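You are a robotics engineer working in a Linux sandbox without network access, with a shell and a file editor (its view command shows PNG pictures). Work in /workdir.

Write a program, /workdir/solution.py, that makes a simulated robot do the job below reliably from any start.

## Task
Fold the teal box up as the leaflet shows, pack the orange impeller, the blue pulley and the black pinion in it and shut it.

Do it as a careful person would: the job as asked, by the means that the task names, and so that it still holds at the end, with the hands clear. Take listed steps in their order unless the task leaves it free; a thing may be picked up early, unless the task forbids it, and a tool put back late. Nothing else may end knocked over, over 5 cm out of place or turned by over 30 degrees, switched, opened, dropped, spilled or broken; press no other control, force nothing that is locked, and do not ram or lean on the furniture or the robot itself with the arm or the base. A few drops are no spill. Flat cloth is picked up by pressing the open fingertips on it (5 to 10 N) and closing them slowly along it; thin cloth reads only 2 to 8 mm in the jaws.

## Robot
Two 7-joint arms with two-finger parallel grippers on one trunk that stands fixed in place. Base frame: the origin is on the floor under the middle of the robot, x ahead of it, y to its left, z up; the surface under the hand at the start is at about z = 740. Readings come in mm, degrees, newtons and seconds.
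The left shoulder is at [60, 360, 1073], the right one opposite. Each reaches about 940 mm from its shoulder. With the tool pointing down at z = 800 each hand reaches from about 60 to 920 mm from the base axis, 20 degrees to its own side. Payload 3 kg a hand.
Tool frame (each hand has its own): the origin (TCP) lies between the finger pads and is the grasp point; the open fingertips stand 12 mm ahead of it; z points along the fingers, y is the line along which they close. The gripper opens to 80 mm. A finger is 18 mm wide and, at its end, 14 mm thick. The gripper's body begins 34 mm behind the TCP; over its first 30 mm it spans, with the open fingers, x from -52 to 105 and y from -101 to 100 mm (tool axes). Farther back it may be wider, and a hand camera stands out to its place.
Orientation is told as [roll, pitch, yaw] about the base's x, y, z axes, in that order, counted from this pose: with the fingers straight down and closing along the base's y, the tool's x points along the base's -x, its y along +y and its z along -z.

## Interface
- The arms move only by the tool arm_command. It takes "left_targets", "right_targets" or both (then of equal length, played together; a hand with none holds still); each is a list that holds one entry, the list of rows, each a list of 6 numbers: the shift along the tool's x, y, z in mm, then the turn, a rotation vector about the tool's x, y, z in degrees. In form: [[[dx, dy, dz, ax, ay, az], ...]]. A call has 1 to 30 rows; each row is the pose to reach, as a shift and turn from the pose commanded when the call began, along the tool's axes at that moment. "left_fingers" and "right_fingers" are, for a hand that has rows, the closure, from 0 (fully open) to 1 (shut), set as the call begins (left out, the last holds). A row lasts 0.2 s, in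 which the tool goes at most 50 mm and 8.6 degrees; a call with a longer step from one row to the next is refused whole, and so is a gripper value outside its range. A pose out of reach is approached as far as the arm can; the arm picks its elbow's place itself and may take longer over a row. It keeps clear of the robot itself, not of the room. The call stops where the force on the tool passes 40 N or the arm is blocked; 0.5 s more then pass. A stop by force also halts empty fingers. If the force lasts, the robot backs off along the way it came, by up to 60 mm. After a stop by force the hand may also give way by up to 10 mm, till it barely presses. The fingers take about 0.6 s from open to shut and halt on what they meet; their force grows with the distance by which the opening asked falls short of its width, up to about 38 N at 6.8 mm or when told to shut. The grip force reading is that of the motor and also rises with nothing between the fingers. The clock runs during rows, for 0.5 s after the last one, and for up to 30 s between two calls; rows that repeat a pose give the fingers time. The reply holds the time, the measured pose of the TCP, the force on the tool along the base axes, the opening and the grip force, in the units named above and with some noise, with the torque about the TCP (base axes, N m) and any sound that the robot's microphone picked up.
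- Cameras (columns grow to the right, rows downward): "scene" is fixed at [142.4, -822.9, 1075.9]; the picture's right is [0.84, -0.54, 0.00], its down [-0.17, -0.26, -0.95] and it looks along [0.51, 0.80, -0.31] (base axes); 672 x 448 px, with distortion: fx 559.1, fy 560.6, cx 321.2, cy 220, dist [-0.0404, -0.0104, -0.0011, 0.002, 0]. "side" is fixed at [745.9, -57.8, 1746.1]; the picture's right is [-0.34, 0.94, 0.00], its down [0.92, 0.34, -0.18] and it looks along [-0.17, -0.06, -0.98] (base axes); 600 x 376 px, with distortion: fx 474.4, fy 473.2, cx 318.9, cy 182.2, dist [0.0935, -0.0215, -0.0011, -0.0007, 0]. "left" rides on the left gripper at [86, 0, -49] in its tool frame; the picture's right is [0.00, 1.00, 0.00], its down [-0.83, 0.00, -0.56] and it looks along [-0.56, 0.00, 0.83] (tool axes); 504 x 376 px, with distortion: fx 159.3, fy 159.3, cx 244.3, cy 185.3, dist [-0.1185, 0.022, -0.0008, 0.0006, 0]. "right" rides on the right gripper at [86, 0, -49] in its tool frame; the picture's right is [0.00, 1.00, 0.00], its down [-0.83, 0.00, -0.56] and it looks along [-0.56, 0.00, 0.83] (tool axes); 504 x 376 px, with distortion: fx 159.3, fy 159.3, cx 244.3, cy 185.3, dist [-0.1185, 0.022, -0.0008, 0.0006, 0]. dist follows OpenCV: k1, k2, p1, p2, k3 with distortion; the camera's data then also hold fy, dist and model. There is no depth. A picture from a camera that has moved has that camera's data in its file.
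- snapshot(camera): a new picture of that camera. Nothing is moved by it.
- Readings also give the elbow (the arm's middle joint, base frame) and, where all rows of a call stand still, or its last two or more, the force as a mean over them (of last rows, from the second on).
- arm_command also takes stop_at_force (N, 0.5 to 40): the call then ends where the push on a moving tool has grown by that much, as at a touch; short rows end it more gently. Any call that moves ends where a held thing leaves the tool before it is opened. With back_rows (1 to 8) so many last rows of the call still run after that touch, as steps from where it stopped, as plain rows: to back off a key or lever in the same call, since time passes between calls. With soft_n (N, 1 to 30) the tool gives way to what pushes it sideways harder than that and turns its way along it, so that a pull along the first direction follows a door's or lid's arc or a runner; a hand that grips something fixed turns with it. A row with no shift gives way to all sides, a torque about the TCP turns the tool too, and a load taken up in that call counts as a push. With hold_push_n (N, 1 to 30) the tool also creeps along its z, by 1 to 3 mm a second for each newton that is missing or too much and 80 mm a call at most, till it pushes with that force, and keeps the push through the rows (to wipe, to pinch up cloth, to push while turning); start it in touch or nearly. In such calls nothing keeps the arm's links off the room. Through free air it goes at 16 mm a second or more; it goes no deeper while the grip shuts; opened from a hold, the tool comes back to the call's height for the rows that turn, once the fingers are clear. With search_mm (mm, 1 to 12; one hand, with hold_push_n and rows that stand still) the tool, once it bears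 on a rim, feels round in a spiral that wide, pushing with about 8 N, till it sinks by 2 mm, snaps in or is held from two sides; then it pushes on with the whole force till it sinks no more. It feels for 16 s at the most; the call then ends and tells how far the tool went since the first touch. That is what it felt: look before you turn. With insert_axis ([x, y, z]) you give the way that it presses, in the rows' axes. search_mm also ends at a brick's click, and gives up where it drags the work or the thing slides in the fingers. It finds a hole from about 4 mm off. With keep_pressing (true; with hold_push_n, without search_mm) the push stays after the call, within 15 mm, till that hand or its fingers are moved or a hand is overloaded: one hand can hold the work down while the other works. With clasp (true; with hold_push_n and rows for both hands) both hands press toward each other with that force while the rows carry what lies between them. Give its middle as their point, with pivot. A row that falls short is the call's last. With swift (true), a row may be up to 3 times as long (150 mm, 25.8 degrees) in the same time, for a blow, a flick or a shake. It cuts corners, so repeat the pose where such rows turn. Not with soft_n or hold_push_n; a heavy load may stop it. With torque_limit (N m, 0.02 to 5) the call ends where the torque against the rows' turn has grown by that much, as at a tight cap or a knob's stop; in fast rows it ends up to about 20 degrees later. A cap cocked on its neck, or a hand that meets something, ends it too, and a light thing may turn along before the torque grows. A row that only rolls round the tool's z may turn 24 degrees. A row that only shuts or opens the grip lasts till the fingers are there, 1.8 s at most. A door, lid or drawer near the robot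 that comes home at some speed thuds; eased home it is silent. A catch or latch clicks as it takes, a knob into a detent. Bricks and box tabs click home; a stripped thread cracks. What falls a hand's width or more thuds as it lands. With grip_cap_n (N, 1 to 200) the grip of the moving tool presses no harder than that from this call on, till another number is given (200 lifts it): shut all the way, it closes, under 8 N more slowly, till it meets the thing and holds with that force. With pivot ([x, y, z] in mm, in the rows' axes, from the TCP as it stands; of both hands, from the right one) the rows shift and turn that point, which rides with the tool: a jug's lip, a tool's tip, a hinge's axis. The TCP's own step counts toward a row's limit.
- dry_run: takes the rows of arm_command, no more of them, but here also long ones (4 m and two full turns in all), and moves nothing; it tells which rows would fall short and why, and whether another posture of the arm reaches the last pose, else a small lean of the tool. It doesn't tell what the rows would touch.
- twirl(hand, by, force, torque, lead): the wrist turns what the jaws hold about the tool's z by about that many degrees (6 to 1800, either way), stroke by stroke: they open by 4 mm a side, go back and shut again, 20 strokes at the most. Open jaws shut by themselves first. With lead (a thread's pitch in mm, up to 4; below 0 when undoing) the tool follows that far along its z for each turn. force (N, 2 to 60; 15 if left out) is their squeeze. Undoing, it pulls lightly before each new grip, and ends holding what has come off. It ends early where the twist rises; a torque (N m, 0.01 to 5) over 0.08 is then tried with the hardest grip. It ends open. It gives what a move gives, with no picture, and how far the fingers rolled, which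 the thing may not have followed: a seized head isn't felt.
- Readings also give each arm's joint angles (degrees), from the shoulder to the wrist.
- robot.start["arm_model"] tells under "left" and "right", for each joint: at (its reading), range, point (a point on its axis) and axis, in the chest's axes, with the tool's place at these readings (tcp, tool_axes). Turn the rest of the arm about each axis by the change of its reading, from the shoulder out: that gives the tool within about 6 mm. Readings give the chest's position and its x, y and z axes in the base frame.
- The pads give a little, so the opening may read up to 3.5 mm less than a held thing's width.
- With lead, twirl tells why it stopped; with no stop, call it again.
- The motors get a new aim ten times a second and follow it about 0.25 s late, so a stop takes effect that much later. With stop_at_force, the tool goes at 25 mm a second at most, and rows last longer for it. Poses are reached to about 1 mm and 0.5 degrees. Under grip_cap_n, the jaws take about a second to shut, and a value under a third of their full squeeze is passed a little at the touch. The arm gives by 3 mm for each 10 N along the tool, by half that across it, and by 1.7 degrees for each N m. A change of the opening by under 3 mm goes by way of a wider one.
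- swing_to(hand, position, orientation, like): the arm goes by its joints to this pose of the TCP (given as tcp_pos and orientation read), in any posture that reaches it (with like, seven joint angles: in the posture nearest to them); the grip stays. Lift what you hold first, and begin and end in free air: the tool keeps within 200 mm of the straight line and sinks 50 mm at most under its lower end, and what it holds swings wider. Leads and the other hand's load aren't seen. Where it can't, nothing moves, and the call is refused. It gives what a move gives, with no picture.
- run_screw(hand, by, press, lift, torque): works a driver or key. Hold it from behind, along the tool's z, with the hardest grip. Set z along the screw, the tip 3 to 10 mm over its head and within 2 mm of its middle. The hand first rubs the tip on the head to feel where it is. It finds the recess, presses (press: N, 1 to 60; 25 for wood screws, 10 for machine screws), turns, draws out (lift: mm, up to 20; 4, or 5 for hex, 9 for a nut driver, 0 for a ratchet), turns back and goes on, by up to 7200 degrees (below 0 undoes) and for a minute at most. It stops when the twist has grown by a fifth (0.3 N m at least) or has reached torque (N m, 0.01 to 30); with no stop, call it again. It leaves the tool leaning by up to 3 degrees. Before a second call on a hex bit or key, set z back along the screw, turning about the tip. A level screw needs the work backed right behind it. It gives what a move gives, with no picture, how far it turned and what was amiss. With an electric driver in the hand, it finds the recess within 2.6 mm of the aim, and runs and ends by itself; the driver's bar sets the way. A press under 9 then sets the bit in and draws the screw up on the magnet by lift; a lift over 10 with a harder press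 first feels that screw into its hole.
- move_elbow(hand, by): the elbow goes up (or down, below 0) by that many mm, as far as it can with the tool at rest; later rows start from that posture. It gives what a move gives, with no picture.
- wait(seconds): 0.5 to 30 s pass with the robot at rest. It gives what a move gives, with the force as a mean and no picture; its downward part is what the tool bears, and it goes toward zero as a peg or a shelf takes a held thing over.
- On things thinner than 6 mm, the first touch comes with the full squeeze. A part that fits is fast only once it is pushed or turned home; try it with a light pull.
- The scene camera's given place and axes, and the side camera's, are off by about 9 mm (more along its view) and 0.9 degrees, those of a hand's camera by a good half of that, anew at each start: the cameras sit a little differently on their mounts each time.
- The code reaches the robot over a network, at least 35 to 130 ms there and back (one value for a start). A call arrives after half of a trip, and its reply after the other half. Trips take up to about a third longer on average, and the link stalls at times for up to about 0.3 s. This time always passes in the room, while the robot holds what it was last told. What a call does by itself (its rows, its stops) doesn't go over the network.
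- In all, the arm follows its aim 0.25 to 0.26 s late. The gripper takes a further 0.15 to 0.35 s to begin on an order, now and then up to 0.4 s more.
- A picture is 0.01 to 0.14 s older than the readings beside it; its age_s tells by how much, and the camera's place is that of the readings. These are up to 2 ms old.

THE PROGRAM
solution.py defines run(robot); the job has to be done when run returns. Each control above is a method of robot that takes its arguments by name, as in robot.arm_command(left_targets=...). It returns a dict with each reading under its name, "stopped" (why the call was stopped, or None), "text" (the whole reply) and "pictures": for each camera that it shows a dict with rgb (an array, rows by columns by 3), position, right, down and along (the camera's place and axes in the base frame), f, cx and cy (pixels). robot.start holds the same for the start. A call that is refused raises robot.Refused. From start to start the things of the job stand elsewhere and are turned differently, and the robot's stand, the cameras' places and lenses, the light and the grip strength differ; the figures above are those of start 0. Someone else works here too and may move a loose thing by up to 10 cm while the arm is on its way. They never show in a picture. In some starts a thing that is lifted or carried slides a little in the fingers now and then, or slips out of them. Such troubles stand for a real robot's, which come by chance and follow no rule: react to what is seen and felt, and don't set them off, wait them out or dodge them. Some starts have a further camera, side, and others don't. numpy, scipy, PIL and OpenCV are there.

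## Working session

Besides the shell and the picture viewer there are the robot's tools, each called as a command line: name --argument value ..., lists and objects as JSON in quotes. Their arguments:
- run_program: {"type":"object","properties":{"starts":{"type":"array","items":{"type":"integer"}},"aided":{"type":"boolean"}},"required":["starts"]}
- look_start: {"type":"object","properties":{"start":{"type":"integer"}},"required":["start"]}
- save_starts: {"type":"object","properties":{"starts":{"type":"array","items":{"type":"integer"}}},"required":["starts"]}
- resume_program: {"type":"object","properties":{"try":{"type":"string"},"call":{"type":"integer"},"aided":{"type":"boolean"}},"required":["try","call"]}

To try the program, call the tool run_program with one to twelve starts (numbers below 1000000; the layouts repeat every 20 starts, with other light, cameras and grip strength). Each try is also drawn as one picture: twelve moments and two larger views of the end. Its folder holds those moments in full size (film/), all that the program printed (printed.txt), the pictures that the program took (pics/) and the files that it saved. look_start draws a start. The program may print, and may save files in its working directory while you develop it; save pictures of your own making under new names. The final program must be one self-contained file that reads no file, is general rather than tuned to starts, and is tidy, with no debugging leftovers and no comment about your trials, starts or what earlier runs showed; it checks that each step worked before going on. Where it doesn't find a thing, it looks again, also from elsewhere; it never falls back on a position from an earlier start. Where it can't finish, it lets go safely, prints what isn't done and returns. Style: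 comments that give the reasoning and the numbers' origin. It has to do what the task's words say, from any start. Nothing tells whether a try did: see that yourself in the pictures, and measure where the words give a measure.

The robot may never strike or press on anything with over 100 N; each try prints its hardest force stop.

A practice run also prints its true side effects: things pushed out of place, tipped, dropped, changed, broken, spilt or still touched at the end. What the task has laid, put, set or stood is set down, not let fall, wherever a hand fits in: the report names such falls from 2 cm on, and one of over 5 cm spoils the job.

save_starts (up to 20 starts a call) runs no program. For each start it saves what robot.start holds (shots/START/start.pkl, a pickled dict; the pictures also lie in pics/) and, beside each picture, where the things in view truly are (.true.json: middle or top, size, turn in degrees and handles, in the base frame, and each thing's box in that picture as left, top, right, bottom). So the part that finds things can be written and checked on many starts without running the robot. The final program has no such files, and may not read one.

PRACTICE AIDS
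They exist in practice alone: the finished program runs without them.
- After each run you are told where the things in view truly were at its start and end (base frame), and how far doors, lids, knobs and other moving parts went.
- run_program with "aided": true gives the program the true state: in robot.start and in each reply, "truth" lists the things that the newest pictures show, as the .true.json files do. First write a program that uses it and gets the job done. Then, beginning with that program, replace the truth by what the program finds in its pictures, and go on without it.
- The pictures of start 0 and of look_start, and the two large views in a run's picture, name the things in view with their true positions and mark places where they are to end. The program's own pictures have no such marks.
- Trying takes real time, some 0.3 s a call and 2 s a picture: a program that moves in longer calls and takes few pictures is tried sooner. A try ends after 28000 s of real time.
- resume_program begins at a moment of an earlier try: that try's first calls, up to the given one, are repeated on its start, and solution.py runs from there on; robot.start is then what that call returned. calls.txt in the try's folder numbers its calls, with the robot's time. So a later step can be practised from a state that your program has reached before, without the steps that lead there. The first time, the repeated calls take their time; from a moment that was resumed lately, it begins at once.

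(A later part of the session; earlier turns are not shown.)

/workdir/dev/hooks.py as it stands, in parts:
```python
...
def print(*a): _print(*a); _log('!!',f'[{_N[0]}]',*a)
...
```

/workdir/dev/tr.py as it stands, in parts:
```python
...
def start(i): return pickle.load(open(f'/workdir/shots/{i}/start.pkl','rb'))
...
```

```bash
cd /workdir; wc -l runs/076_start205/calls.txt; tail -130 runs/076_start205/calls.txt | cut -c1-200; ls runs/076_start205/pics | grep png | tail -30
```

```text
555 runs/076_start205/calls.txt
426 662.0 s snapshot
427 663.5 s arm_command
428 663.6 s snapshot
429 663.6 s snapshot
430 667.1 s swing_to
431 670.5 s swing_to
432 672.4 s arm_command
433 676.1 s swing_to
434 677.1 s arm_command
435 678.2 s arm_command
436 679.4 s arm_command
437 679.5 s snapshot
438 679.5 s snapshot
439 681.0 s arm_command
440 682.2 s arm_command
441 683.8 s arm_command
442 686.1 s arm_command
443 688.5 s arm_command
444 688.5 s snapshot
445 688.6 s snapshot
446 690.1 s arm_command
447 693.0 s arm_command
448 695.4 s arm_command
449 699.9 s arm_command
450 702.0 s arm_command
451 703.3 s arm_command
452 705.7 s arm_command
453 706.6 s arm_command
454 707.7 s arm_command
455 708.5 s arm_command
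456 710.4 s arm_command
457 710.4 s snapshot
458 710.5 s snapshot
459 712.1 s arm_command
460 712.2 s snapshot
461 712.2 s snapshot
462 714.7 s swing_to
463 717.8 s arm_command
464 717.9 s snapshot
465 721.0 s arm_command
466 721.1 s snapshot
467 722.8 s arm_command
468 723.6 s arm_command
469 727.1 s arm_command
470 730.3 s arm_command
471 731.2 s arm_command
472 736.2 s arm_command
473 737.8 s arm_command
474 739.9 s arm_command
475 741.0 s arm_command
476 742.4 s arm_command
477 742.5 s snapshot
478 743.3 s arm_command
479 747.0 s arm_command
480 747.1 s snapshot
481 747.1 s snapshot
482 751.5 s arm_command
483 751.5 s snapshot
484 754.1 s arm_command
485 754.2 s snapshot
486 755.6 s arm_command
487 756.3 s arm_command
488 760.0 s arm_command
489 763.1 s arm_command
490 764.1 s arm_command
491 769.4 s arm_command
492 772.8 s arm_command
493 775.0 s arm_command
494 776.1 s arm_command
495 777.7 s arm_command
496 777.7 s snapshot
497 778.6 s arm_command
498 782.3 s arm_command
499 782.3 s snapshot
500 782.4 s snapshot
501 786.6 s arm_command
502 786.7 s snapshot
503 789.5 s arm_command
504 789.5 s snapshot
505 791.0 s arm_command
506 791.7 s arm_command
507 795.3 s arm_command
508 798.4 s arm_command
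509 799.4 s arm_command
510 803.6 s arm_command
511 808.8 s arm_command
512 810.9 s arm_command
513 812.1 s arm_command
514 815.2 s arm_command
515 815.3 s snapshot
516 816.1 s arm_command
517 819.3 s arm_command
518 819.3 s snapshot
519 819.4 s snapshot
520 822.6 s swing_to
521 824.6 s arm_command
522 825.5 s arm_command
523 825.6 s snapshot
524 825.6 s snapshot
525 826.7 s arm_command
526 827.8 s arm_command
527 829.3 s arm_command
528 831.6 s arm_command
529 834.0 s arm_command
530 834.0 s snapshot
531 834.1 s snapshot
532 837.3 s arm_command
533 841.7 s arm_command
534 844.6 s arm_command
535 849.0 s arm_command
536 850.7 s arm_command
537 853.1 s arm_command
538 854.0 s arm_command
539 855.5 s arm_command
540 857.7 s arm_command
541 857.8 s snapshot
542 857.9 s snapshot
543 861.0 s arm_command
544 862.2 s arm_command
545 863.1 s arm_command
546 865.1 s arm_command
547 866.2 s arm_command
548 867.0 s arm_command
549 868.7 s arm_command
550 870.2 s arm_command
551 870.3 s snapshot
552 870.3 s snapshot
553 870.7 s snapshot
554 870.8 s snapshot
555 873.0 s arm_command
493_right.png
506_left.png
507_right.png
509_left.png
510_right.png
513_left.png
515_left.png
527_left.png
530_left.png
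531_right.png
533_left.png
535_left.png
547_left.png
550_left.png
551_right.png
553_left.png
555_left.png
567_left.png
570_left.png
571_right.png
575_left.png
576_right.png
582_left.png
583_right.png
594_left.png
595_right.png
604_left.png
605_right.png
606_left.png
607_right.png
```

```bash
cd /workdir; python3 -c "
from PIL import Image
import glob
fs=['553_left','555_left','567_left','570_left','571_right','575_left']
ims=[Image.open(f'runs/076_start205/pics/{f}.png').convert('RGB') for f in fs]
W,H=ims[0].size
m=Image.new('RGB',(W*3,H*2))
for i,im in enumerate(ims): m.paste(im,((i%3)*W,(i//3)*H))
m.save('/tmp/m.png')
"
```

```text
(no output)
```

View /tmp/m.png

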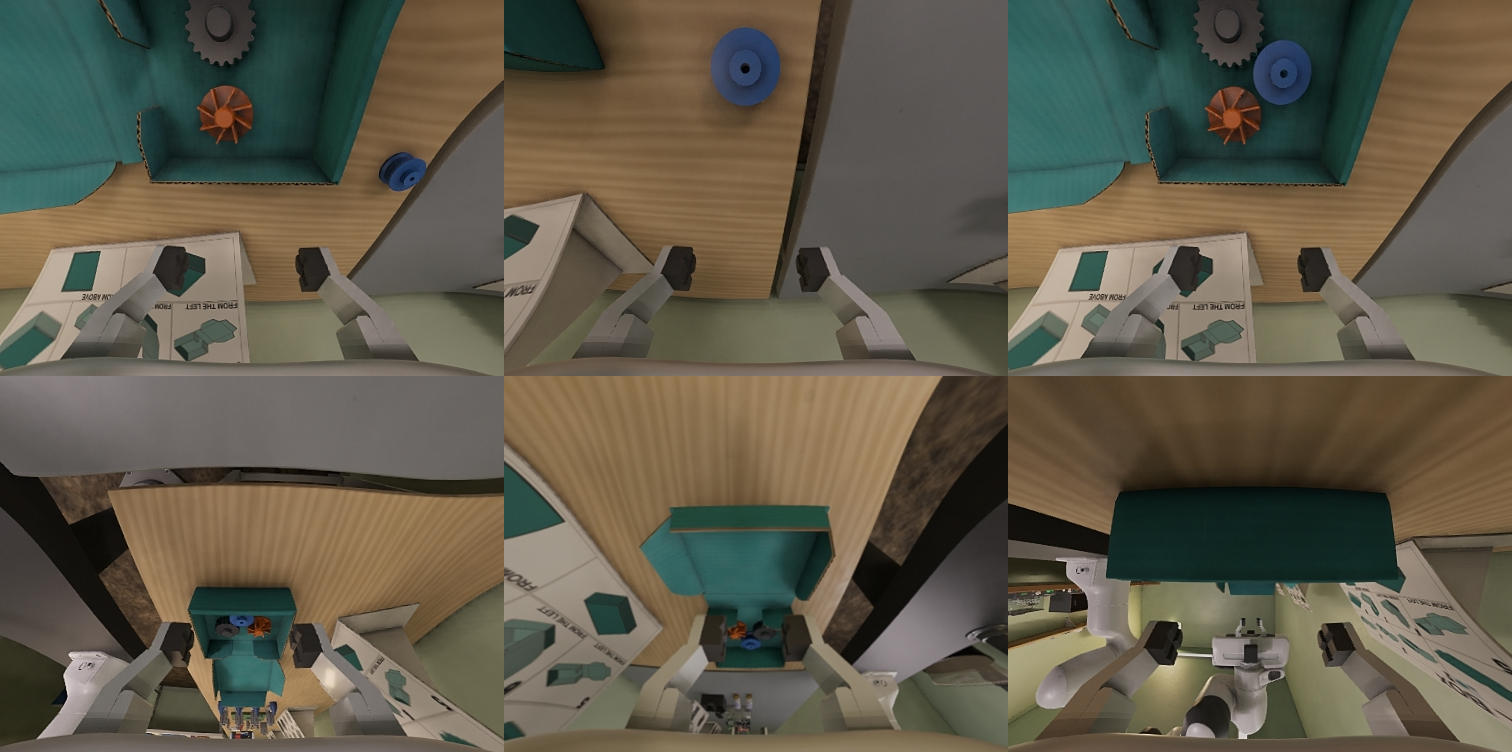

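View /workdir/runs/076_start205/film.png

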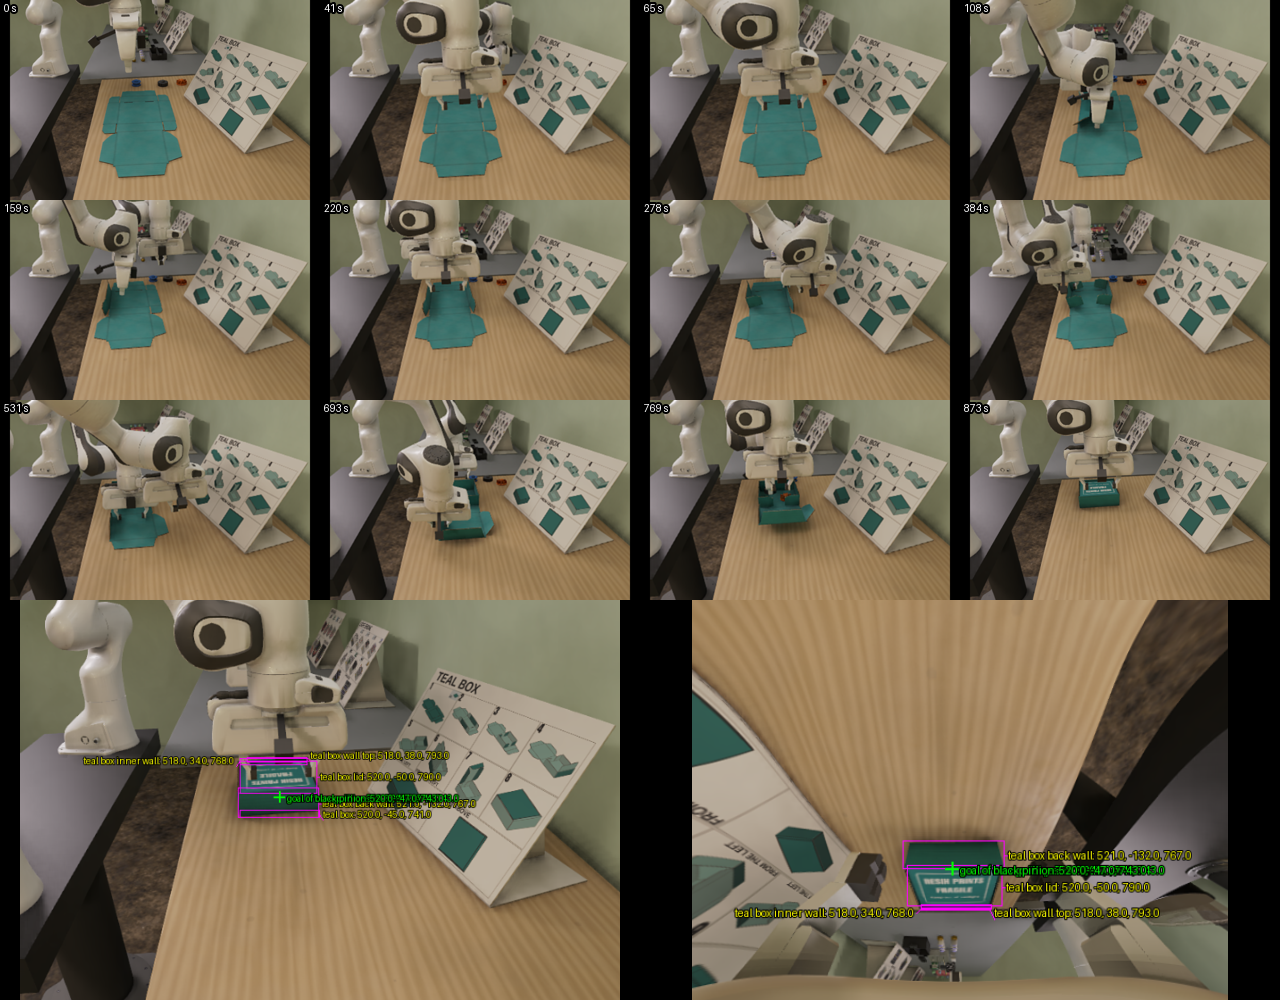

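```bash
cd /workdir; cat dev/x.sh dev/b.sh dev/build.sh dev/hooks.py; cat src/a_geo.py
```

```text
#!/bin/bash
# dev/x.sh EXP.py [RESUME pkl]
cd /workdir; bash dev/b.sh 0 99 1 $2; cat $1 >> solution.py; python -c "import solution"
#!/bin/bash
# dev/b.sh VERB LAST TRIES [RESUME pkl]
cd /workdir; bash dev/build.sh dev/hooks.py; sed -i "s/for retry in range(6):/for retry in range(${3:-6}):/" solution.py
echo "SEED=${SEED:-0}; FIX=${FIX:-0}; DROPS=${DROPS:-0}; VERB=${1:-0}; LAST=${2:-99}; RESUME='${4:+/workdir/runs/$4}'" >> solution.py; python -c "import solution"
#!/bin/bash
cd /workdir; cat src/a_geo.py src/b_see.py src/c_arm.py src/d_work.py src/e_job.py "$@" > solution.py

# ======== DEV HOOKS (never in the final program) ========
import pickle as _pk, time as _tm
_L=open('log.txt','w'); _N=[0]; _T={}
_V=open('verbose.txt','w')
def _v(*a): _V.write(' '.join(map(str,a))+'\n'); _V.flush()
def _log(*a): _L.write(' '.join(map(str,a))+'\n'); _L.flush(); _v(*a)
_print=print
def print(*a): _print(*a); _log('!!',f'[{_N[0]}]',*a)
class _Robot:
    def __init__(s,r): s._r=r; s.start=r.start; s.Refused=r.Refused
    def __getattr__(s,n):
        def f(**k):
            _N[0]+=1; r=getattr(s._r,n)(**k)
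            for t in r.get('truth') or []: _T[t['name']]=dict(t,at=_N[0])
            if r.get('stopped') and 'was asked' not in r['stopped']: _log('  STOP',_N[0],r['stopped'][:110])
            for l in r.get('text','').split('\n'):
                if 'reach' in l or 'leant' in l or 'short' in l: _log('  ::',_N[0],l[:170])
            if r.get('heard'): _log('  heard',_N[0],r['heard'])
            if n=='arm_command':
                J=_J[0]; B=box_pose(J.state); h='left' if 'left_targets' in k else 'right'
                _v('    ',_N[0],h[0],len(k[h+'_targets'][0]),''.join(q[0].upper() for q in k if not q.startswith(HANDS)),(B.inverse()@r[h+'_tcp_pos']).round(1),'F',(B.R.T@r[h+'_wrist_force']).round().astype(int),'g',r[h+'_finger_gap'],'touch' if r['stopped'] else '',(lambda f:f'other {f:.0f}' if f>5 else '')(np.linalg.norm(r[HANDS[h=='left']+'_wrist_force'])),_ang(_N[0]),_room(J,r))
            return r
        return f
def _room(J,r):
    q={h:vec(*r[h+'_joint angles']) for h in HANDS}; A=J.hands.arms; g=gap_between(*(np.vstack(A[h].hull(q[h])) for h in HANDS))
    if g<12: _log('  ARMGAP',_N[0],round(g))
    return '' if g>45 else 'GAP %.0f sw %.0f %.0f'%(g,*(A[h].swivel(A[h].forward(q[h])[1]) for h in HANDS))
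def _tn(n): return 'teal box '+n.replace('near','right').replace('far','left').replace('t wing','t lid wing').replace('flap','lid flap').replace('rright','rear')
def _ab(n): return ''.join(w[0] for w in n.split()) if ' ' in n else n
def _ang(since): return ' '.join(f"{_ab(n)}={_T[_tn(n)]['now']:.0f}" for n in PANELS if _tn(n) in _T and _T[_tn(n)]['at']>=since and abs(_T[_tn(n)]['now']-_A.get(n,0))>1.5 and not _A.update({n:_T[_tn(n)]['now']}))
_A={}; _J=[None]
_fit=fit; _last=[0]
_look=Bench.look
def _lk(s,**e):
    try: m=_look(s,**e)
    except Fault: _log('  look failed',_N[0]); raise
    st=s.state; b=_T.get('teal box'); t=''
    if b and b['at']>=_N[0]-1: d=box_pose(st).inverse()@vec(*b['centre']); t=f"err {d[0]:.0f},{d[1]:.0f},{(st['yaw']-b['yaw']+180)%360-180:.0f}"
    bad=t and (abs(d[:2]).max()>1.8 or abs((st['yaw']-b['yaw']+180)%360-180)>1.2)
    e=[n.replace('_',' ') for n in e]; n_=sum(len(v.edges(st,2)[0]) for v in s.views)
    (_log if e or bad or m>3 else _v)('  look',_N[0],f"{st['x']:.0f},{st['y']:.0f},{st['yaw']:.0f} mv{m:.0f}",t,'n',n_,' '.join(f"{_ab(n)}~{st[n]:.0f}" for n in e),'|',_ang(_N[0]-1))
    _S.append((_N[0],dict(st),dict(_T))); _pk.dump(_S,open('looks.pkl','wb'))
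    return m
_S=[]; Bench.look=_lk
_be=Hands.best_elbows
def _b(s,p):
    r=_be(s,p)
    _v('  room %.0f %d %d'%r)
    return r
Hands.best_elbows=_b
_sa=Job.set_aside
def _s(s,n,g,z): _log('  aside',n,s.parts[n].round(),'lean %.0f'%np.degrees(np.arccos(min(1,-g.R[2,2])))); _sa(s,n,g,z); _log('   to',s.parts[n].round())
Job.set_aside=_s
# test of the recovery: let the part go on the way, DROPS times per part
DROPS=0; SEED=0; _D={}; _mv=Hands.move; _ca=Job.carry; _cur=[None]
def _c(s,n,g):
    _cur[0]=n if np.linalg.norm((box_pose(s.state).inverse()@g.p)[:2])<60 else None; _ca(s,n,g)
Job.carry=_c
def _m(s,paths,**k):
    n=_cur[0]
    if k.get('carrying') and k.get('step')==20 and n and _D.get(n,0)<DROPS:
        P=paths['left']; B=box_pose(_J[0].state).inverse(); d=[abs((B@p.p)[:2]).max() for p in P]
        rng=np.random.default_rng(int(s.reading['clock']*1000)+SEED); I=[i for i in range(1,len(P)) if d[i]<115]
        if d[0]>80 or rng.random()<0.3:
            _D[n]=_D.get(n,0)+1; i=int(rng.choice(I)) if I else 1
            if SEED>=100:
                g=box_pose(_J[0].state)@Pose((rng.uniform(-30,30),rng.uniform(-108,-103),91),upright(-Y)); P=[s.aim['left'].at_height(TABLE+95),g+15*Y,g,g+-5*Y,g+-5*Y,g+-5*Y]; i=2
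            _mv(s,{'left':P[:i]},**k)
            if s.reading['stopped']: return False
            _mv(s,{'left':(P+P[-1:]*4)[i:i+3]},step=20,gap=PARTS[n]+8)
            s.reading=s.robot.wait(seconds=1.0); s.settle('left'); _mv(s,{'left':[s.aim['left']]*5},gap=0); T=tru(_J[0]); t=[v for q,v in T.items() if n in q][0]
            _log('!! DROP',n,'at',(B@P[i].p).round(),'->',(B@vec(*t['centre'])).round(),t['tilt']); return False
    return _mv(s,paths,**k)
Hands.move=_m
def _tp(J,n):
    t=[v for q,v in _T.items() if n in q][0]; return f"{(box_pose(J.state).inverse()@vec(*t['centre'])).round().astype(int)} t{t['tilt']}"
_lo=Job.locate
def _l(s,n):
    a=_lo(s,n); B=box_pose(s.state); _log('  locate',_N[0],n,(B.inverse()@s.parts[n])[:2].round().astype(int),'true',_tp(s,n) if _T else '','' if a is None else f'axis {(a@B.R)[:2].round(1)}'); return a
Job.locate=_l
_nu=Job.nudge
def _n(s,n,w): _log('  NUDGE',_N[0],n,w is not None); _nu(s,n,w)
Job.nudge=_n
def setup(robot):
    R=_Robot(robot); first=0
    if RESUME:
        first,_N[0],d,hd=_pk.load(open(RESUME,'rb')); job=Job.__new__(Job); job.__dict__.update(d); job.hands=Hands.__new__(Hands); job.hands.__dict__.update(hd); job.hands.robot=R; job.hands.reading=robot.start
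        job.hands.arms={h:Arm(job.hands.start0,h) for h in HANDS}; job.hands.aim={h:Pose(*job.hands.aim[h]) for h in HANDS}
    else: job=Job(R); job.hands.start0={k:robot.start[k] for k in ('arm_model','chest position','chest axes')}
    if RESUME and FIX:
        job.hands.pushes={}; _N[0]=FIX; job.state=_pk.load(open(RESUME[:RESUME.rindex('/')]+'/looks.pkl','rb'))[-1][1]; [job.hands.settle(h) for h in HANDS]; _J[0]=job; job.park(*HANDS); job.move('left',Pose((-86,-30,200),upright(X))); T=tru(job)
        for n in PARTS: job.parts[n]=next((vec(*t['centre'][:2],TABLE)+(6,6,0) for q,t in T.items() if n in q),job.parts[n])
        job.packed=set(list(SLOTS)[:first-12])
    _J[0]=job; return job,first
def run(robot):
    job,first=setup(robot); steps=job.steps()
    for i in range(first,min(len(steps),LAST+1)):
        hd={k:v for k,v in job.hands.__dict__.items() if k not in ('robot','reading','arms')}; hd['aim']={h:(p.p,p.R) for h,p in hd['aim'].items()}
        _pk.dump((i,_N[0],{k:v for k,v in job.__dict__.items() if k not in ('hands','views')},hd),open(f'step{i}.pkl','wb'))
        _log(f"#{i} {steps[i][0]} call {_N[0]} t={job.hands.reading['clock']:.0f}")
        if not job.attempt(*steps[i]): _print('FAILED',steps[i][0]); break
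    else: _print('ALL STEPS DONE')
    _log('end',_N[0],job.hands.reading['clock'])

def tru(J,h='left'):
    J.hands.robot.snapshot(camera=h); return _T
def allang(*N): return ' '.join(f"{_ab(n)}={_T[_tn(n)]['now']:.1f}" for n in N)
def at_look(J,run,call):
    S=_pk.load(open(f'/workdir/runs/{run}/looks.pkl','rb')); J.state=dict([s for s in S if s[0]<=call][-1][1]); _N[0]=call; _T.update([s for s in S if s[0]<=call][-1][2])
    for h in HANDS: J.hands.settle(h)
"""Fold the teal mailer box, pack the impeller, the pulley and the pinion, and shut it.

The program keeps a model of the box (its place and the angle of each crease) and fits it to the
hand cameras' pictures after each step. All hand poses are laid out in the box's frame: the origin
is on the table under the middle of the floor, X points to the side nearer the robot, Y to the lid.
The left hand works from the front (-Y), the right hand from the lid's end. Units: mm, degrees, N.
"""
import re
from contextlib import suppress
from functools import partial
from itertools import product

import cv2
import numpy as np
from scipy.ndimage import maximum_filter1d
from scipy.optimize import least_squares
from scipy.spatial.transform import Rotation

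X, Y, Z = np.eye(3)
HANDS = ("left", "right")
SIDES = ("near", "far")
TABLE = 740.0
PARTS = {"impeller": 52.0, "pinion": 52.0, "pulley": 46.0}  # diameters; none is over 27 high


class Fault(Exception):
    """A step did not go as it should."""


# ---------------------------------------------------------------- geometry

def vec(*values):
    return np.array(values, float)


def cos(degrees):
    return np.cos(np.radians(degrees))


def sin(degrees):
    return np.sin(np.radians(degrees))


def turn(axis, degrees):
    return cv2.Rodrigues(axis * np.radians(degrees))[0]


def rotation_vector(R):
    return np.degrees(cv2.Rodrigues(R)[0][:, 0])


class Pose:
    """A place p and an attitude R. `a @ b` chains poses or carries points; `a + v` shifts."""

    def __init__(self, p=(0, 0, 0), R=np.eye(3)):
        self.p, self.R = vec(*p), R

    def __matmul__(self, other):
        if isinstance(other, Pose):
            return Pose(self @ other.p, self.R @ other.R)
        return np.asarray(other) @ self.R.T + self.p

    def __add__(self, shift):
        return Pose(self.p + shift, self.R)

    def inverse(self):
        return Pose(-self.p @ self.R, self.R.T)

    def at_height(self, z):
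        return Pose((*self.p[:2], z), self.R)


def about(point, axis, degrees):
    R = turn(axis, degrees)
    return Pose(point - R @ point, R)


def on_table(x, y, yaw):
    return Pose((x, y, TABLE), turn(Z, yaw))


# ---------------------------------------------------------------- the box

CARD = 3.0


class Panel:
    """A stiff piece of the blank, as it lies flat. Its crease runs through the card's middle."""

    def __init__(self, parent, out, crease, outline):
        self.parent, self.out, self.outline = parent, out, vec(*outline)
        self.hinge = out * crease + Z * CARD / 2
        self.axis = np.cross(out, Z)
        self.length = (self.outline @ out[:2]).max() - crease


def mirrored(*half):
    return [*half, *[(-x, y) for x, y in half[::-1]]]


def blank():
    """The panels, with the blank's measures as read off pictures taken from above."""
    tabs = (76, -193), (61, -193), (61, -196), (28, -196), (28, -193)
    panels = {
        "floor": Panel(None, Y, 0, mirrored((81.5, -86.5), (81.5, 86.4))),
        "front wall": Panel("floor", -Y, 86.5, mirrored((83, -86.5), (83, -139.3))),
        "wall top": Panel("front wall", -Y, 137.8, mirrored((78.9, -137.8), (78.9, -144.3))),
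        "inner wall": Panel("wall top", -Y, 144.3, mirrored((78.9, -144.3), *tabs)),
        "back wall": Panel("floor", Y, 86.4, mirrored((81.5, 86.4), (81.5, 137.6))),
        "lid": Panel("back wall", Y, 137.6, mirrored((78, 137.6), (78, 302.3))),
        "flap": Panel("lid", Y, 300.5, mirrored((72.3, 300.5), (61, 344.6))),
    }
    side = (81.5, -84.7), (132.6, -84.7), (132.6, 84.7), (81.5, 84.7)
    ear = (84.8, 83.2), (130.7, 83.2), (130.7, 121.5), (121, 142.8), (84.8, 142.8)
    wing = (77.1, 144.5), (89, 148.3), (97, 155), (108.4, 169.6), (120.2, 193), (120.2, 279), (77.1, 294.5)
    for name, sx in zip(SIDES, (1, -1)):
        panels[f"{name} side"] = Panel("floor", sx * X, 81.5, vec(*side) * (sx, 1))
        panels[f"{name} wing"] = Panel("lid", sx * X, 77.1, vec(*wing) * (sx, 1))
        for end, sy in (("front", -1), ("back", 1)):
            panels[f"{name} {end} ear"] = Panel(f"{name} side", sy * Y, 83.2, vec(*ear) * (sx, sy))
    return panels


PANELS = blank()
BLANK = [(-135, 135, -145, 145), (-80, 80, -197, 0), (-122, 122, 0, 346)]  # rectangles round it


def frames(state):
    """Where each panel's flat outline has gone, in the box's frame, for these crease angles."""
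    moved = {"floor": Pose()}
    for name, panel in PANELS.items():
        if panel.parent:
            moved[name] = moved[panel.parent] @ about(panel.hinge, panel.axis, state[name])
    return moved


def box_pose(state):
    return on_table(state["x"], state["y"], state["yaw"])


def rim_points(outline):
    """Points every 5 mm round an outline."""
    flat = np.vstack([np.linspace(a, b, int(np.linalg.norm(b - a) / 5) + 1, endpoint=False)
                      for a, b in zip(outline, np.roll(outline, -1, axis=0))])
    return np.c_[flat, np.zeros(len(flat))]


RIMS = {name: rim_points(panel.outline) for name, panel in PANELS.items()}
RIM_ENDS = np.cumsum([len(rim) for rim in RIMS.values()])[:-1]


def rims(state, eyes):
    """For each eye, all rim points in the base frame. The card's cut edge is dark, so the teal
    ends at the rim of the face that is turned to the eye."""
    box = box_pose(state)
    placed = [(box @ moved, RIMS[name]) for name, moved in frames(state).items()]
    return [np.vstack([pose @ (rim + Z * CARD * ((eye - pose.p) @ pose.R[:, 2] > CARD / 2))
                       for pose, rim in placed]) for eye in eyes]
```

```bash
cd /workdir; cat src/b_see.py; ls dev
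```

```text
# ---------------------------------------------------------------- seeing

# A hand camera sits about 5 mm and 0.5 degrees off its given place. The six errors of each are
# part of the state (shifts, then turns, in the camera's axes), with these spreads.
MOUNTS = {f"{hand} {i}": 6.0 if i < 3 else 0.8 for hand in HANDS for i in range(6)}
PLACE = {"x": 20.0, "y": 20.0, "yaw": 6.0}


def chroma(rgb):
    """Red and blue against green. Unlike brightness, these ratios hold in shade."""
    r, g, b = cv2.split(rgb)
    return (r - g) / (r + g + 6), (b - g) / (b + g + 6)


def colour_gains(picture):
    """The gains that undo a camera's cast: they give the table's wood its usual red and blue."""
    rgb = cv2.blur(picture["rgb"][:200].astype(np.float32), (5, 5))
    red, blue = chroma(rgb)
    wood = rgb[(blue < -0.05) & (red > -0.03) & (red < 0.22)]
    if len(wood) < 1000:
        return vec(1, 1, 1)
    return vec(1.18, 1, 0.75) / np.median(wood / wood[:, 1:2], axis=0)


class View:
    """One hand camera picture, sorted by colour."""

    def __init__(self, hand, picture, gains):
        self.hand = hand
        self.given = Pose(picture["position"],
                          vec(picture["right"], picture["down"], picture["along"]).T)
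        self.focal = vec(picture["f"], picture["fy"])
        self.centre = vec(picture["cx"], picture["cy"])
        self.distortion = picture["dist"]
        self.weight = 1.0
        rgb = cv2.GaussianBlur((picture["rgb"] * gains).astype(np.float32), (0, 0), 0.7)
        rgb[265:] = 0  # the gripper's own body
        self.contrast = rgb[..., 1] - rgb[..., 0]
        # (red, blue) is about (-0.31, 0) on the card, (0.08, -0.14) on the table, (0.32, -0.35) on
        # the impeller, (-0.2, 0.22) on the pulley and (0, 0) on the pinion and the robot; the
        # limits lie between these.
        red, blue = chroma(rgb)
        self.teal = (red < -0.15) & (blue < 0.11)
        self.wood = (blue < -0.085) & (red > 0.02) & (red < 0.16)
        # The floor has the table's hue and the leaflet the pinion's; brightness tells them apart.
        bright = rgb[..., 1] / (np.percentile(rgb[..., 1] * self.wood, 95) + 1)
        self.table = self.wood & (bright > 0.65)
        grey = (abs(red) < 0.08) & (abs(blue - 0.015) < 0.085)
        self.colour = {"impeller": red >= 0.16, "pulley": blue >= 0.1,
                       "pinion": grey & (bright > 0) & (bright < 0.8)}
        self.colour["pinion"][int(self.centre[1]) + 36:] = False  # the finger pads are as dark

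    def camera(self, state):
        error = vec(*(state[f"{self.hand} {i}"] for i in range(6)))
        return self.given @ Pose(error[:3], turn(error[3:], 1))

    def project(self, state, points):
        """Pixels of base frame points. What lies behind the camera lands far outside."""
        local = self.camera(state).inverse() @ points
        depth = np.maximum(local[..., 2], np.hypot(local[..., 0], local[..., 1]) / 3 + 1e-6)
        x, y = local[..., 0] / depth, local[..., 1] / depth
        k1, k2, p1, p2, k3 = self.distortion
        r2 = x * x + y * y
        radial = 1 + r2 * (k1 + r2 * (k2 + r2 * k3))
        return np.stack([x * radial + 2 * p1 * x * y + p2 * (r2 + 2 * x * x),
                         y * radial + 2 * p2 * x * y + p1 * (r2 + 2 * y * y)],
                        axis=-1) * self.focal + self.centre

    def outline(self, state):
        return self.project(state, rims(state, [self.given.p])[0])

    def silhouette(self, pixels, zoom=1):
        mask = np.zeros(np.multiply(self.teal.shape, zoom), np.uint8)
        for rim in np.split(np.round(((pixels + 0.5) * zoom - 0.5) * 16).astype(np.int32), RIM_ENDS):
            cv2.fillPoly(mask, [rim], 1, shift=4)
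        return mask

    def edges(self, state, reach):
        """Pair the model's outline with card-to-table edges up to `reach` pixels from it.

        Gives the rim points' numbers, their outward normals in the picture, and how far along
        its normal each edge lies. An edge against anything but wood may be the robot's.
        """
        points, normals = self.outline(state), []
        for rim in np.split(points, RIM_ENDS):
            ahead = np.roll(rim, -1, axis=0) - np.roll(rim, 1, axis=0)
            sense = np.sign(cv2.contourArea(rim.astype(np.float32), True))
            normals.append(sense * ahead[:, ::-1] * (1, -1))
        normals = np.vstack(normals)
        normals /= np.linalg.norm(normals, axis=1, keepdims=True) + 1e-9
        beyond = (points + normals * vec(1.5, 4)[:, None, None]) * 2 + 0.5
        bare = ~sample(self.silhouette(points, 2), beyond).any(axis=0)
        steps = np.arange(-reach - 3, reach + 3.1, 0.5)
        lines = points[:, None] + normals[:, None] * steps[:, None]
        profile = sample(self.contrast, lines, cv2.INTER_LINEAR)
        slope = profile[:, 4:-8] - profile[:, 8:-4]
        valid = sample(self.teal, lines)[:, :-12] * sample(self.wood, lines)[:, 12:]
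        best = (slope * valid).argmax(axis=1)
        found = np.flatnonzero(bare & valid.any(axis=1))
        # The edge is the middle of the slope round its steepest place; the blur of the dark cut
        # edge takes 0.3 pixels off the card.
        weight = np.maximum(slope, 0) ** 2 * (abs(np.arange(slope.shape[1]) - best[:, None]) <= 4)
        offset = weight @ steps[6:-6] / (weight.sum(axis=1) + 1e-9) + 0.3
        return found, normals[found], ((points * normals).sum(axis=1) + offset)[found]

    def mismatch(self, state):
        """Pixels that show table where the model has card, or card where it has none."""
        model = self.silhouette(self.outline(state)) > 0
        return np.count_nonzero(model & self.wood) + np.count_nonzero(self.teal & ~model)


def sample(image, pixels, method=cv2.INTER_NEAREST):
    return cv2.remap(np.asarray(image, np.float32), pixels.astype(np.float32), None, method)


def misfit(views, state, guess):
    """The mismatch, and a price for each crease that strays from its guess. Card on card shows no
    edge, so a hidden panel would swing anywhere for a few stray pixels; one that sticks out where
    it shouldn't costs 200 and more."""
    return (sum(view.weight * view.mismatch(state) for view in views)
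            + sum(min(80, 0.1 * (state[name] - guess[name]) ** 2) for name in PANELS))


def search(views, guess, free):
    """Coarse fit: step each free value (name: spread) for as long as that lessens the misfit.
    Once the box's place is near, the creases are also tried over their whole range."""
    state, best = guess, misfit(views, guess, guess)
    for share, angles in ((1, ()), (0.5, ()), (0.2, range(-20, 121, 10))):
        improved = True
        while improved:
            improved = False
            for name, spread in free.items():
                steps = state[name] + share * spread, state[name] - share * spread
                for value in (*steps, *(angles if name in PANELS else ())):
                    cost = misfit(views, {**state, name: value}, guess)
                    if cost < best - 20:
                        state, best, improved = {**state, name: value}, cost, True
    return state


def fit(views, state, free):
    """Fine fit of the free values (name: spread) to the edges. Also gives how many edges agree."""
    spread = vec(*free.values())
    first = values = vec(*(state[name] for name in free))

    def errors(numbers, pairs, scale):
        varied = {**state, **dict(zip(free, numbers))}
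        off = np.concatenate([(view.project(varied, points[found]) * normals).sum(axis=1) - target
                              for view, points, (found, normals, target)
                              in zip(views, rims(varied, [view.given.p for view in views]), pairs)])
        # Cauchy's loss: an edge that is far off has been paired wrongly, and counts little.
        return np.r_[np.sign(off) * scale * np.sqrt(np.log1p((off / scale) ** 2)),
                     2 * (numbers - first) / spread]

    for reach in (12, 6, 3, 3):
        pairs = [view.edges(state, reach) for view in views]
        result = least_squares(errors, values, x_scale=spread, max_nfev=10, args=(pairs, reach / 4))
        values = result.x
        state = {**state, **dict(zip(free, values))}
    return state, np.count_nonzero(abs(result.fun[:-len(free)]) < 0.75)


# The table is mapped in cells of 4 mm; rows run along the base's x, columns along its y.
CELL = 4.0
GRID = np.stack(np.meshgrid(np.arange(200, 1050, CELL), np.arange(-900, 600, CELL), [TABLE],
                            indexing="ij"), axis=-1)[:, :, 0]


def cells(points):
    """Column and row of base frame points in the map."""
    return np.round((points - GRID[0, 0])[..., 1::-1] / CELL).astype(np.int32)


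def cell_of(point):
    return tuple(cells(point)[::-1])


def count(views, state, mask, height=0.0):
    """For each cell, in how many views mask(view) holds that high over the table."""
    return sum(sample(mask(view), view.project(state, GRID + height * Z)) for view in views)


def overlap(area, shape):
    """For each cell, the share of a shape, centred there, that lies in the area."""
    return cv2.filter2D(np.float32(area), -1, np.float32(shape) / np.sum(shape),
                        borderType=cv2.BORDER_CONSTANT)


def ring(inner, outer):
    radius = np.hypot(*np.mgrid[-15:16, -15:16]) * CELL
    return (radius >= inner) & (radius <= outer)


def distance_to(point):
    return np.linalg.norm((GRID - point)[..., :2], axis=-1)


def best_cell(score):
    return np.unravel_index(score.argmax(), score.shape)


def find_blank(views, state):
    """The flat blank's rough place: its outline is tried everywhere on the map, at every turn."""
    votes = np.clip(count(views, state, lambda view: view.teal * 1.0 - view.wood), -1, 1)
    best = (-np.inf,)
    for yaw in range(0, 360, 4):
        shape = np.zeros((191, 191), np.uint8)
        for panel in PANELS.values():
            corners = panel.outline @ turn(Z, yaw)[:2, :2].T / CELL + 95
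            cv2.fillPoly(shape, [np.round(corners[:, ::-1]).astype(np.int32)], 1)
        score = overlap(votes, shape)
        best = max(best, (score.max(), *GRID[best_cell(score)][:2], yaw))
    # A score of 0.55 allows for the arms hiding nearly half of the blank.
    return {**state, "x": best[1], "y": best[2], "yaw": best[3]} if best[0] > 0.55 else None


def find_part(views, state, name, near, within):
    """The cells that a part covers, or None: a patch of its colour with ground round it.

    Other things have these colours too, but are larger, or farther from where the part belongs.
    """
    ground = count(views, state, lambda view: view.wood | view.teal, 11) > 0
    coloured = {part: (count(views, state, lambda view: view.colour[part], 11) > 0) & ~ground
                for part in PARTS}
    # The robot is as grey as the pinion, and may hide another part in one of the views.
    coloured["pinion"] &= ~coloured["impeller"] & ~coloured["pulley"]
    others = np.any([coloured[part] for part in PARTS if part != name], axis=0)
    # The parts' radii, 23 to 26 mm, lie between the disc of colour and the ring of ground.
    score = overlap(coloured[name], ring(0, 15)) * overlap(ground | others, ring(36, 46))
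    score *= distance_to(near) < within
    cell = best_cell(score - distance_to(near) / 1000)
    if score[cell] < 0.6:
        return None
    patch = GRID[cell][None]
    for _ in range(3):
        patch = GRID[coloured[name] & (distance_to(patch.mean(axis=0)) < 34)]
    return patch


def cover(pose, zone):
    """The cells under a zone, a list of rectangles (X from, X to, Y from, Y to) in a frame."""
    mask = np.zeros(GRID.shape[:2], np.uint8)
    for x0, x1, y0, y1 in zone:
        cv2.fillPoly(mask, [cells(pose @ vec((x0, y0, 0), (x1, y0, 0), (x1, y1, 0), (x0, y1, 0)))], 1)
    return mask > 0


def distance_from(area):
    return CELL * cv2.distanceTransform(np.uint8(~area), cv2.DIST_L2, 5)


def map_table(views, state, parts):
    """The cells that are free for the job, and those where something else stands on the table.
    The table's top is the hull of the large patches of wood; specks under 20 mm don't count."""
    wood = np.uint8(count(views, state, lambda view: view.table) > 0)
    _, islands, sizes, _ = cv2.connectedComponentsWithStats(
        cv2.morphologyEx(wood, cv2.MORPH_OPEN, np.ones((5, 5))))
    wood = np.uint8(np.isin(islands, np.flatnonzero(sizes[:, cv2.CC_STAT_AREA] > 500)[1:]))
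    top = cv2.fillConvexPoly(0 * wood, cv2.convexHull(cv2.findNonZero(wood)), 1)
    free = wood | cover(box_pose(state), BLANK)
    for place in parts:
        free |= distance_to(place) < 38
    taken = cv2.morphologyEx(top & (1 - free), cv2.MORPH_OPEN, np.ones((5, 5)))
    return top > taken, taken > 0
D.pkl
b.sh
build.sh
cl.py
cl2.py
cl3.py
col.py
e1.py
e2.py
e3.py
e4.py
e5.py
e6.py
e7.py
e8.py
e9.py
e_wings.py
ed.py
hooks.py
kin.py
lay.py
lg.sh
lib.py
lib2.py
log.sh
mk.sh
mont.py
rect0.py
rect1.py
s1.py
sol_066.py
sol_067.py
sol_068.py
sol_072.py
sol_076.py
src_076
t1.py
t10.py
t11.py
t12.py
t13.py
t14.py
t15.py
t16.py
t17.py
t18.py
t19.py
t2.py
t20.py
t21.py
t22.py
t23.py
t24.py
t25.pkl
t25.py
t3.py
t4.py
t5.py
t6.py
t7.py
t8.py
t9.py
tail.py
tr.py
tv.py
v
v1.py
vb.sh
vl.py
x.sh
x1.py
x2.py
x3.py
```

```bash
cd /workdir
cat > dev/x4.py <<'E'
import numpy as np
from scipy.spatial.transform import Rotation
def run(robot):
    L=open('log.txt','w')
    def show(tag,r):
        s=robot.snapshot(camera='left'); t=[t for t in s['truth'] if 'pulley' in t['name']]
        print(tag,r['clock'],r['left_tcp_pos'],r['left_orientation'],r['left_wrist_force'],r['left_finger_gap'],r['left_grasp_force'],r.get('stopped'),r.get('heard'),[(q['centre'],q['tilt'],q.get('yaw')) for q in t],file=L,flush=True)
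    print(robot.start['text'],file=L)
    show('start',robot.start)
    r=robot.arm_command(left_targets=[[[0]*6]*6],left_fingers=1-56/80,grip_cap_n=200); show('open',r); print(r['text'],file=L)
    r=robot.arm_command(left_targets=[[[0,0,-30,0,0,0],[0,0,-60,0,0,0],[0,0,-60,0,0,0]]]); show('rise',r); print(r['text'],file=L)
    r=robot.wait(seconds=1); show('wait',r)
    r=robot.arm_command(left_targets=[[[0,0,0,0,0,8*i] for i in range(1,4)]]); show('turn',r)
E
cp dev/x4.py solution.py
```

```text
(no output)
```

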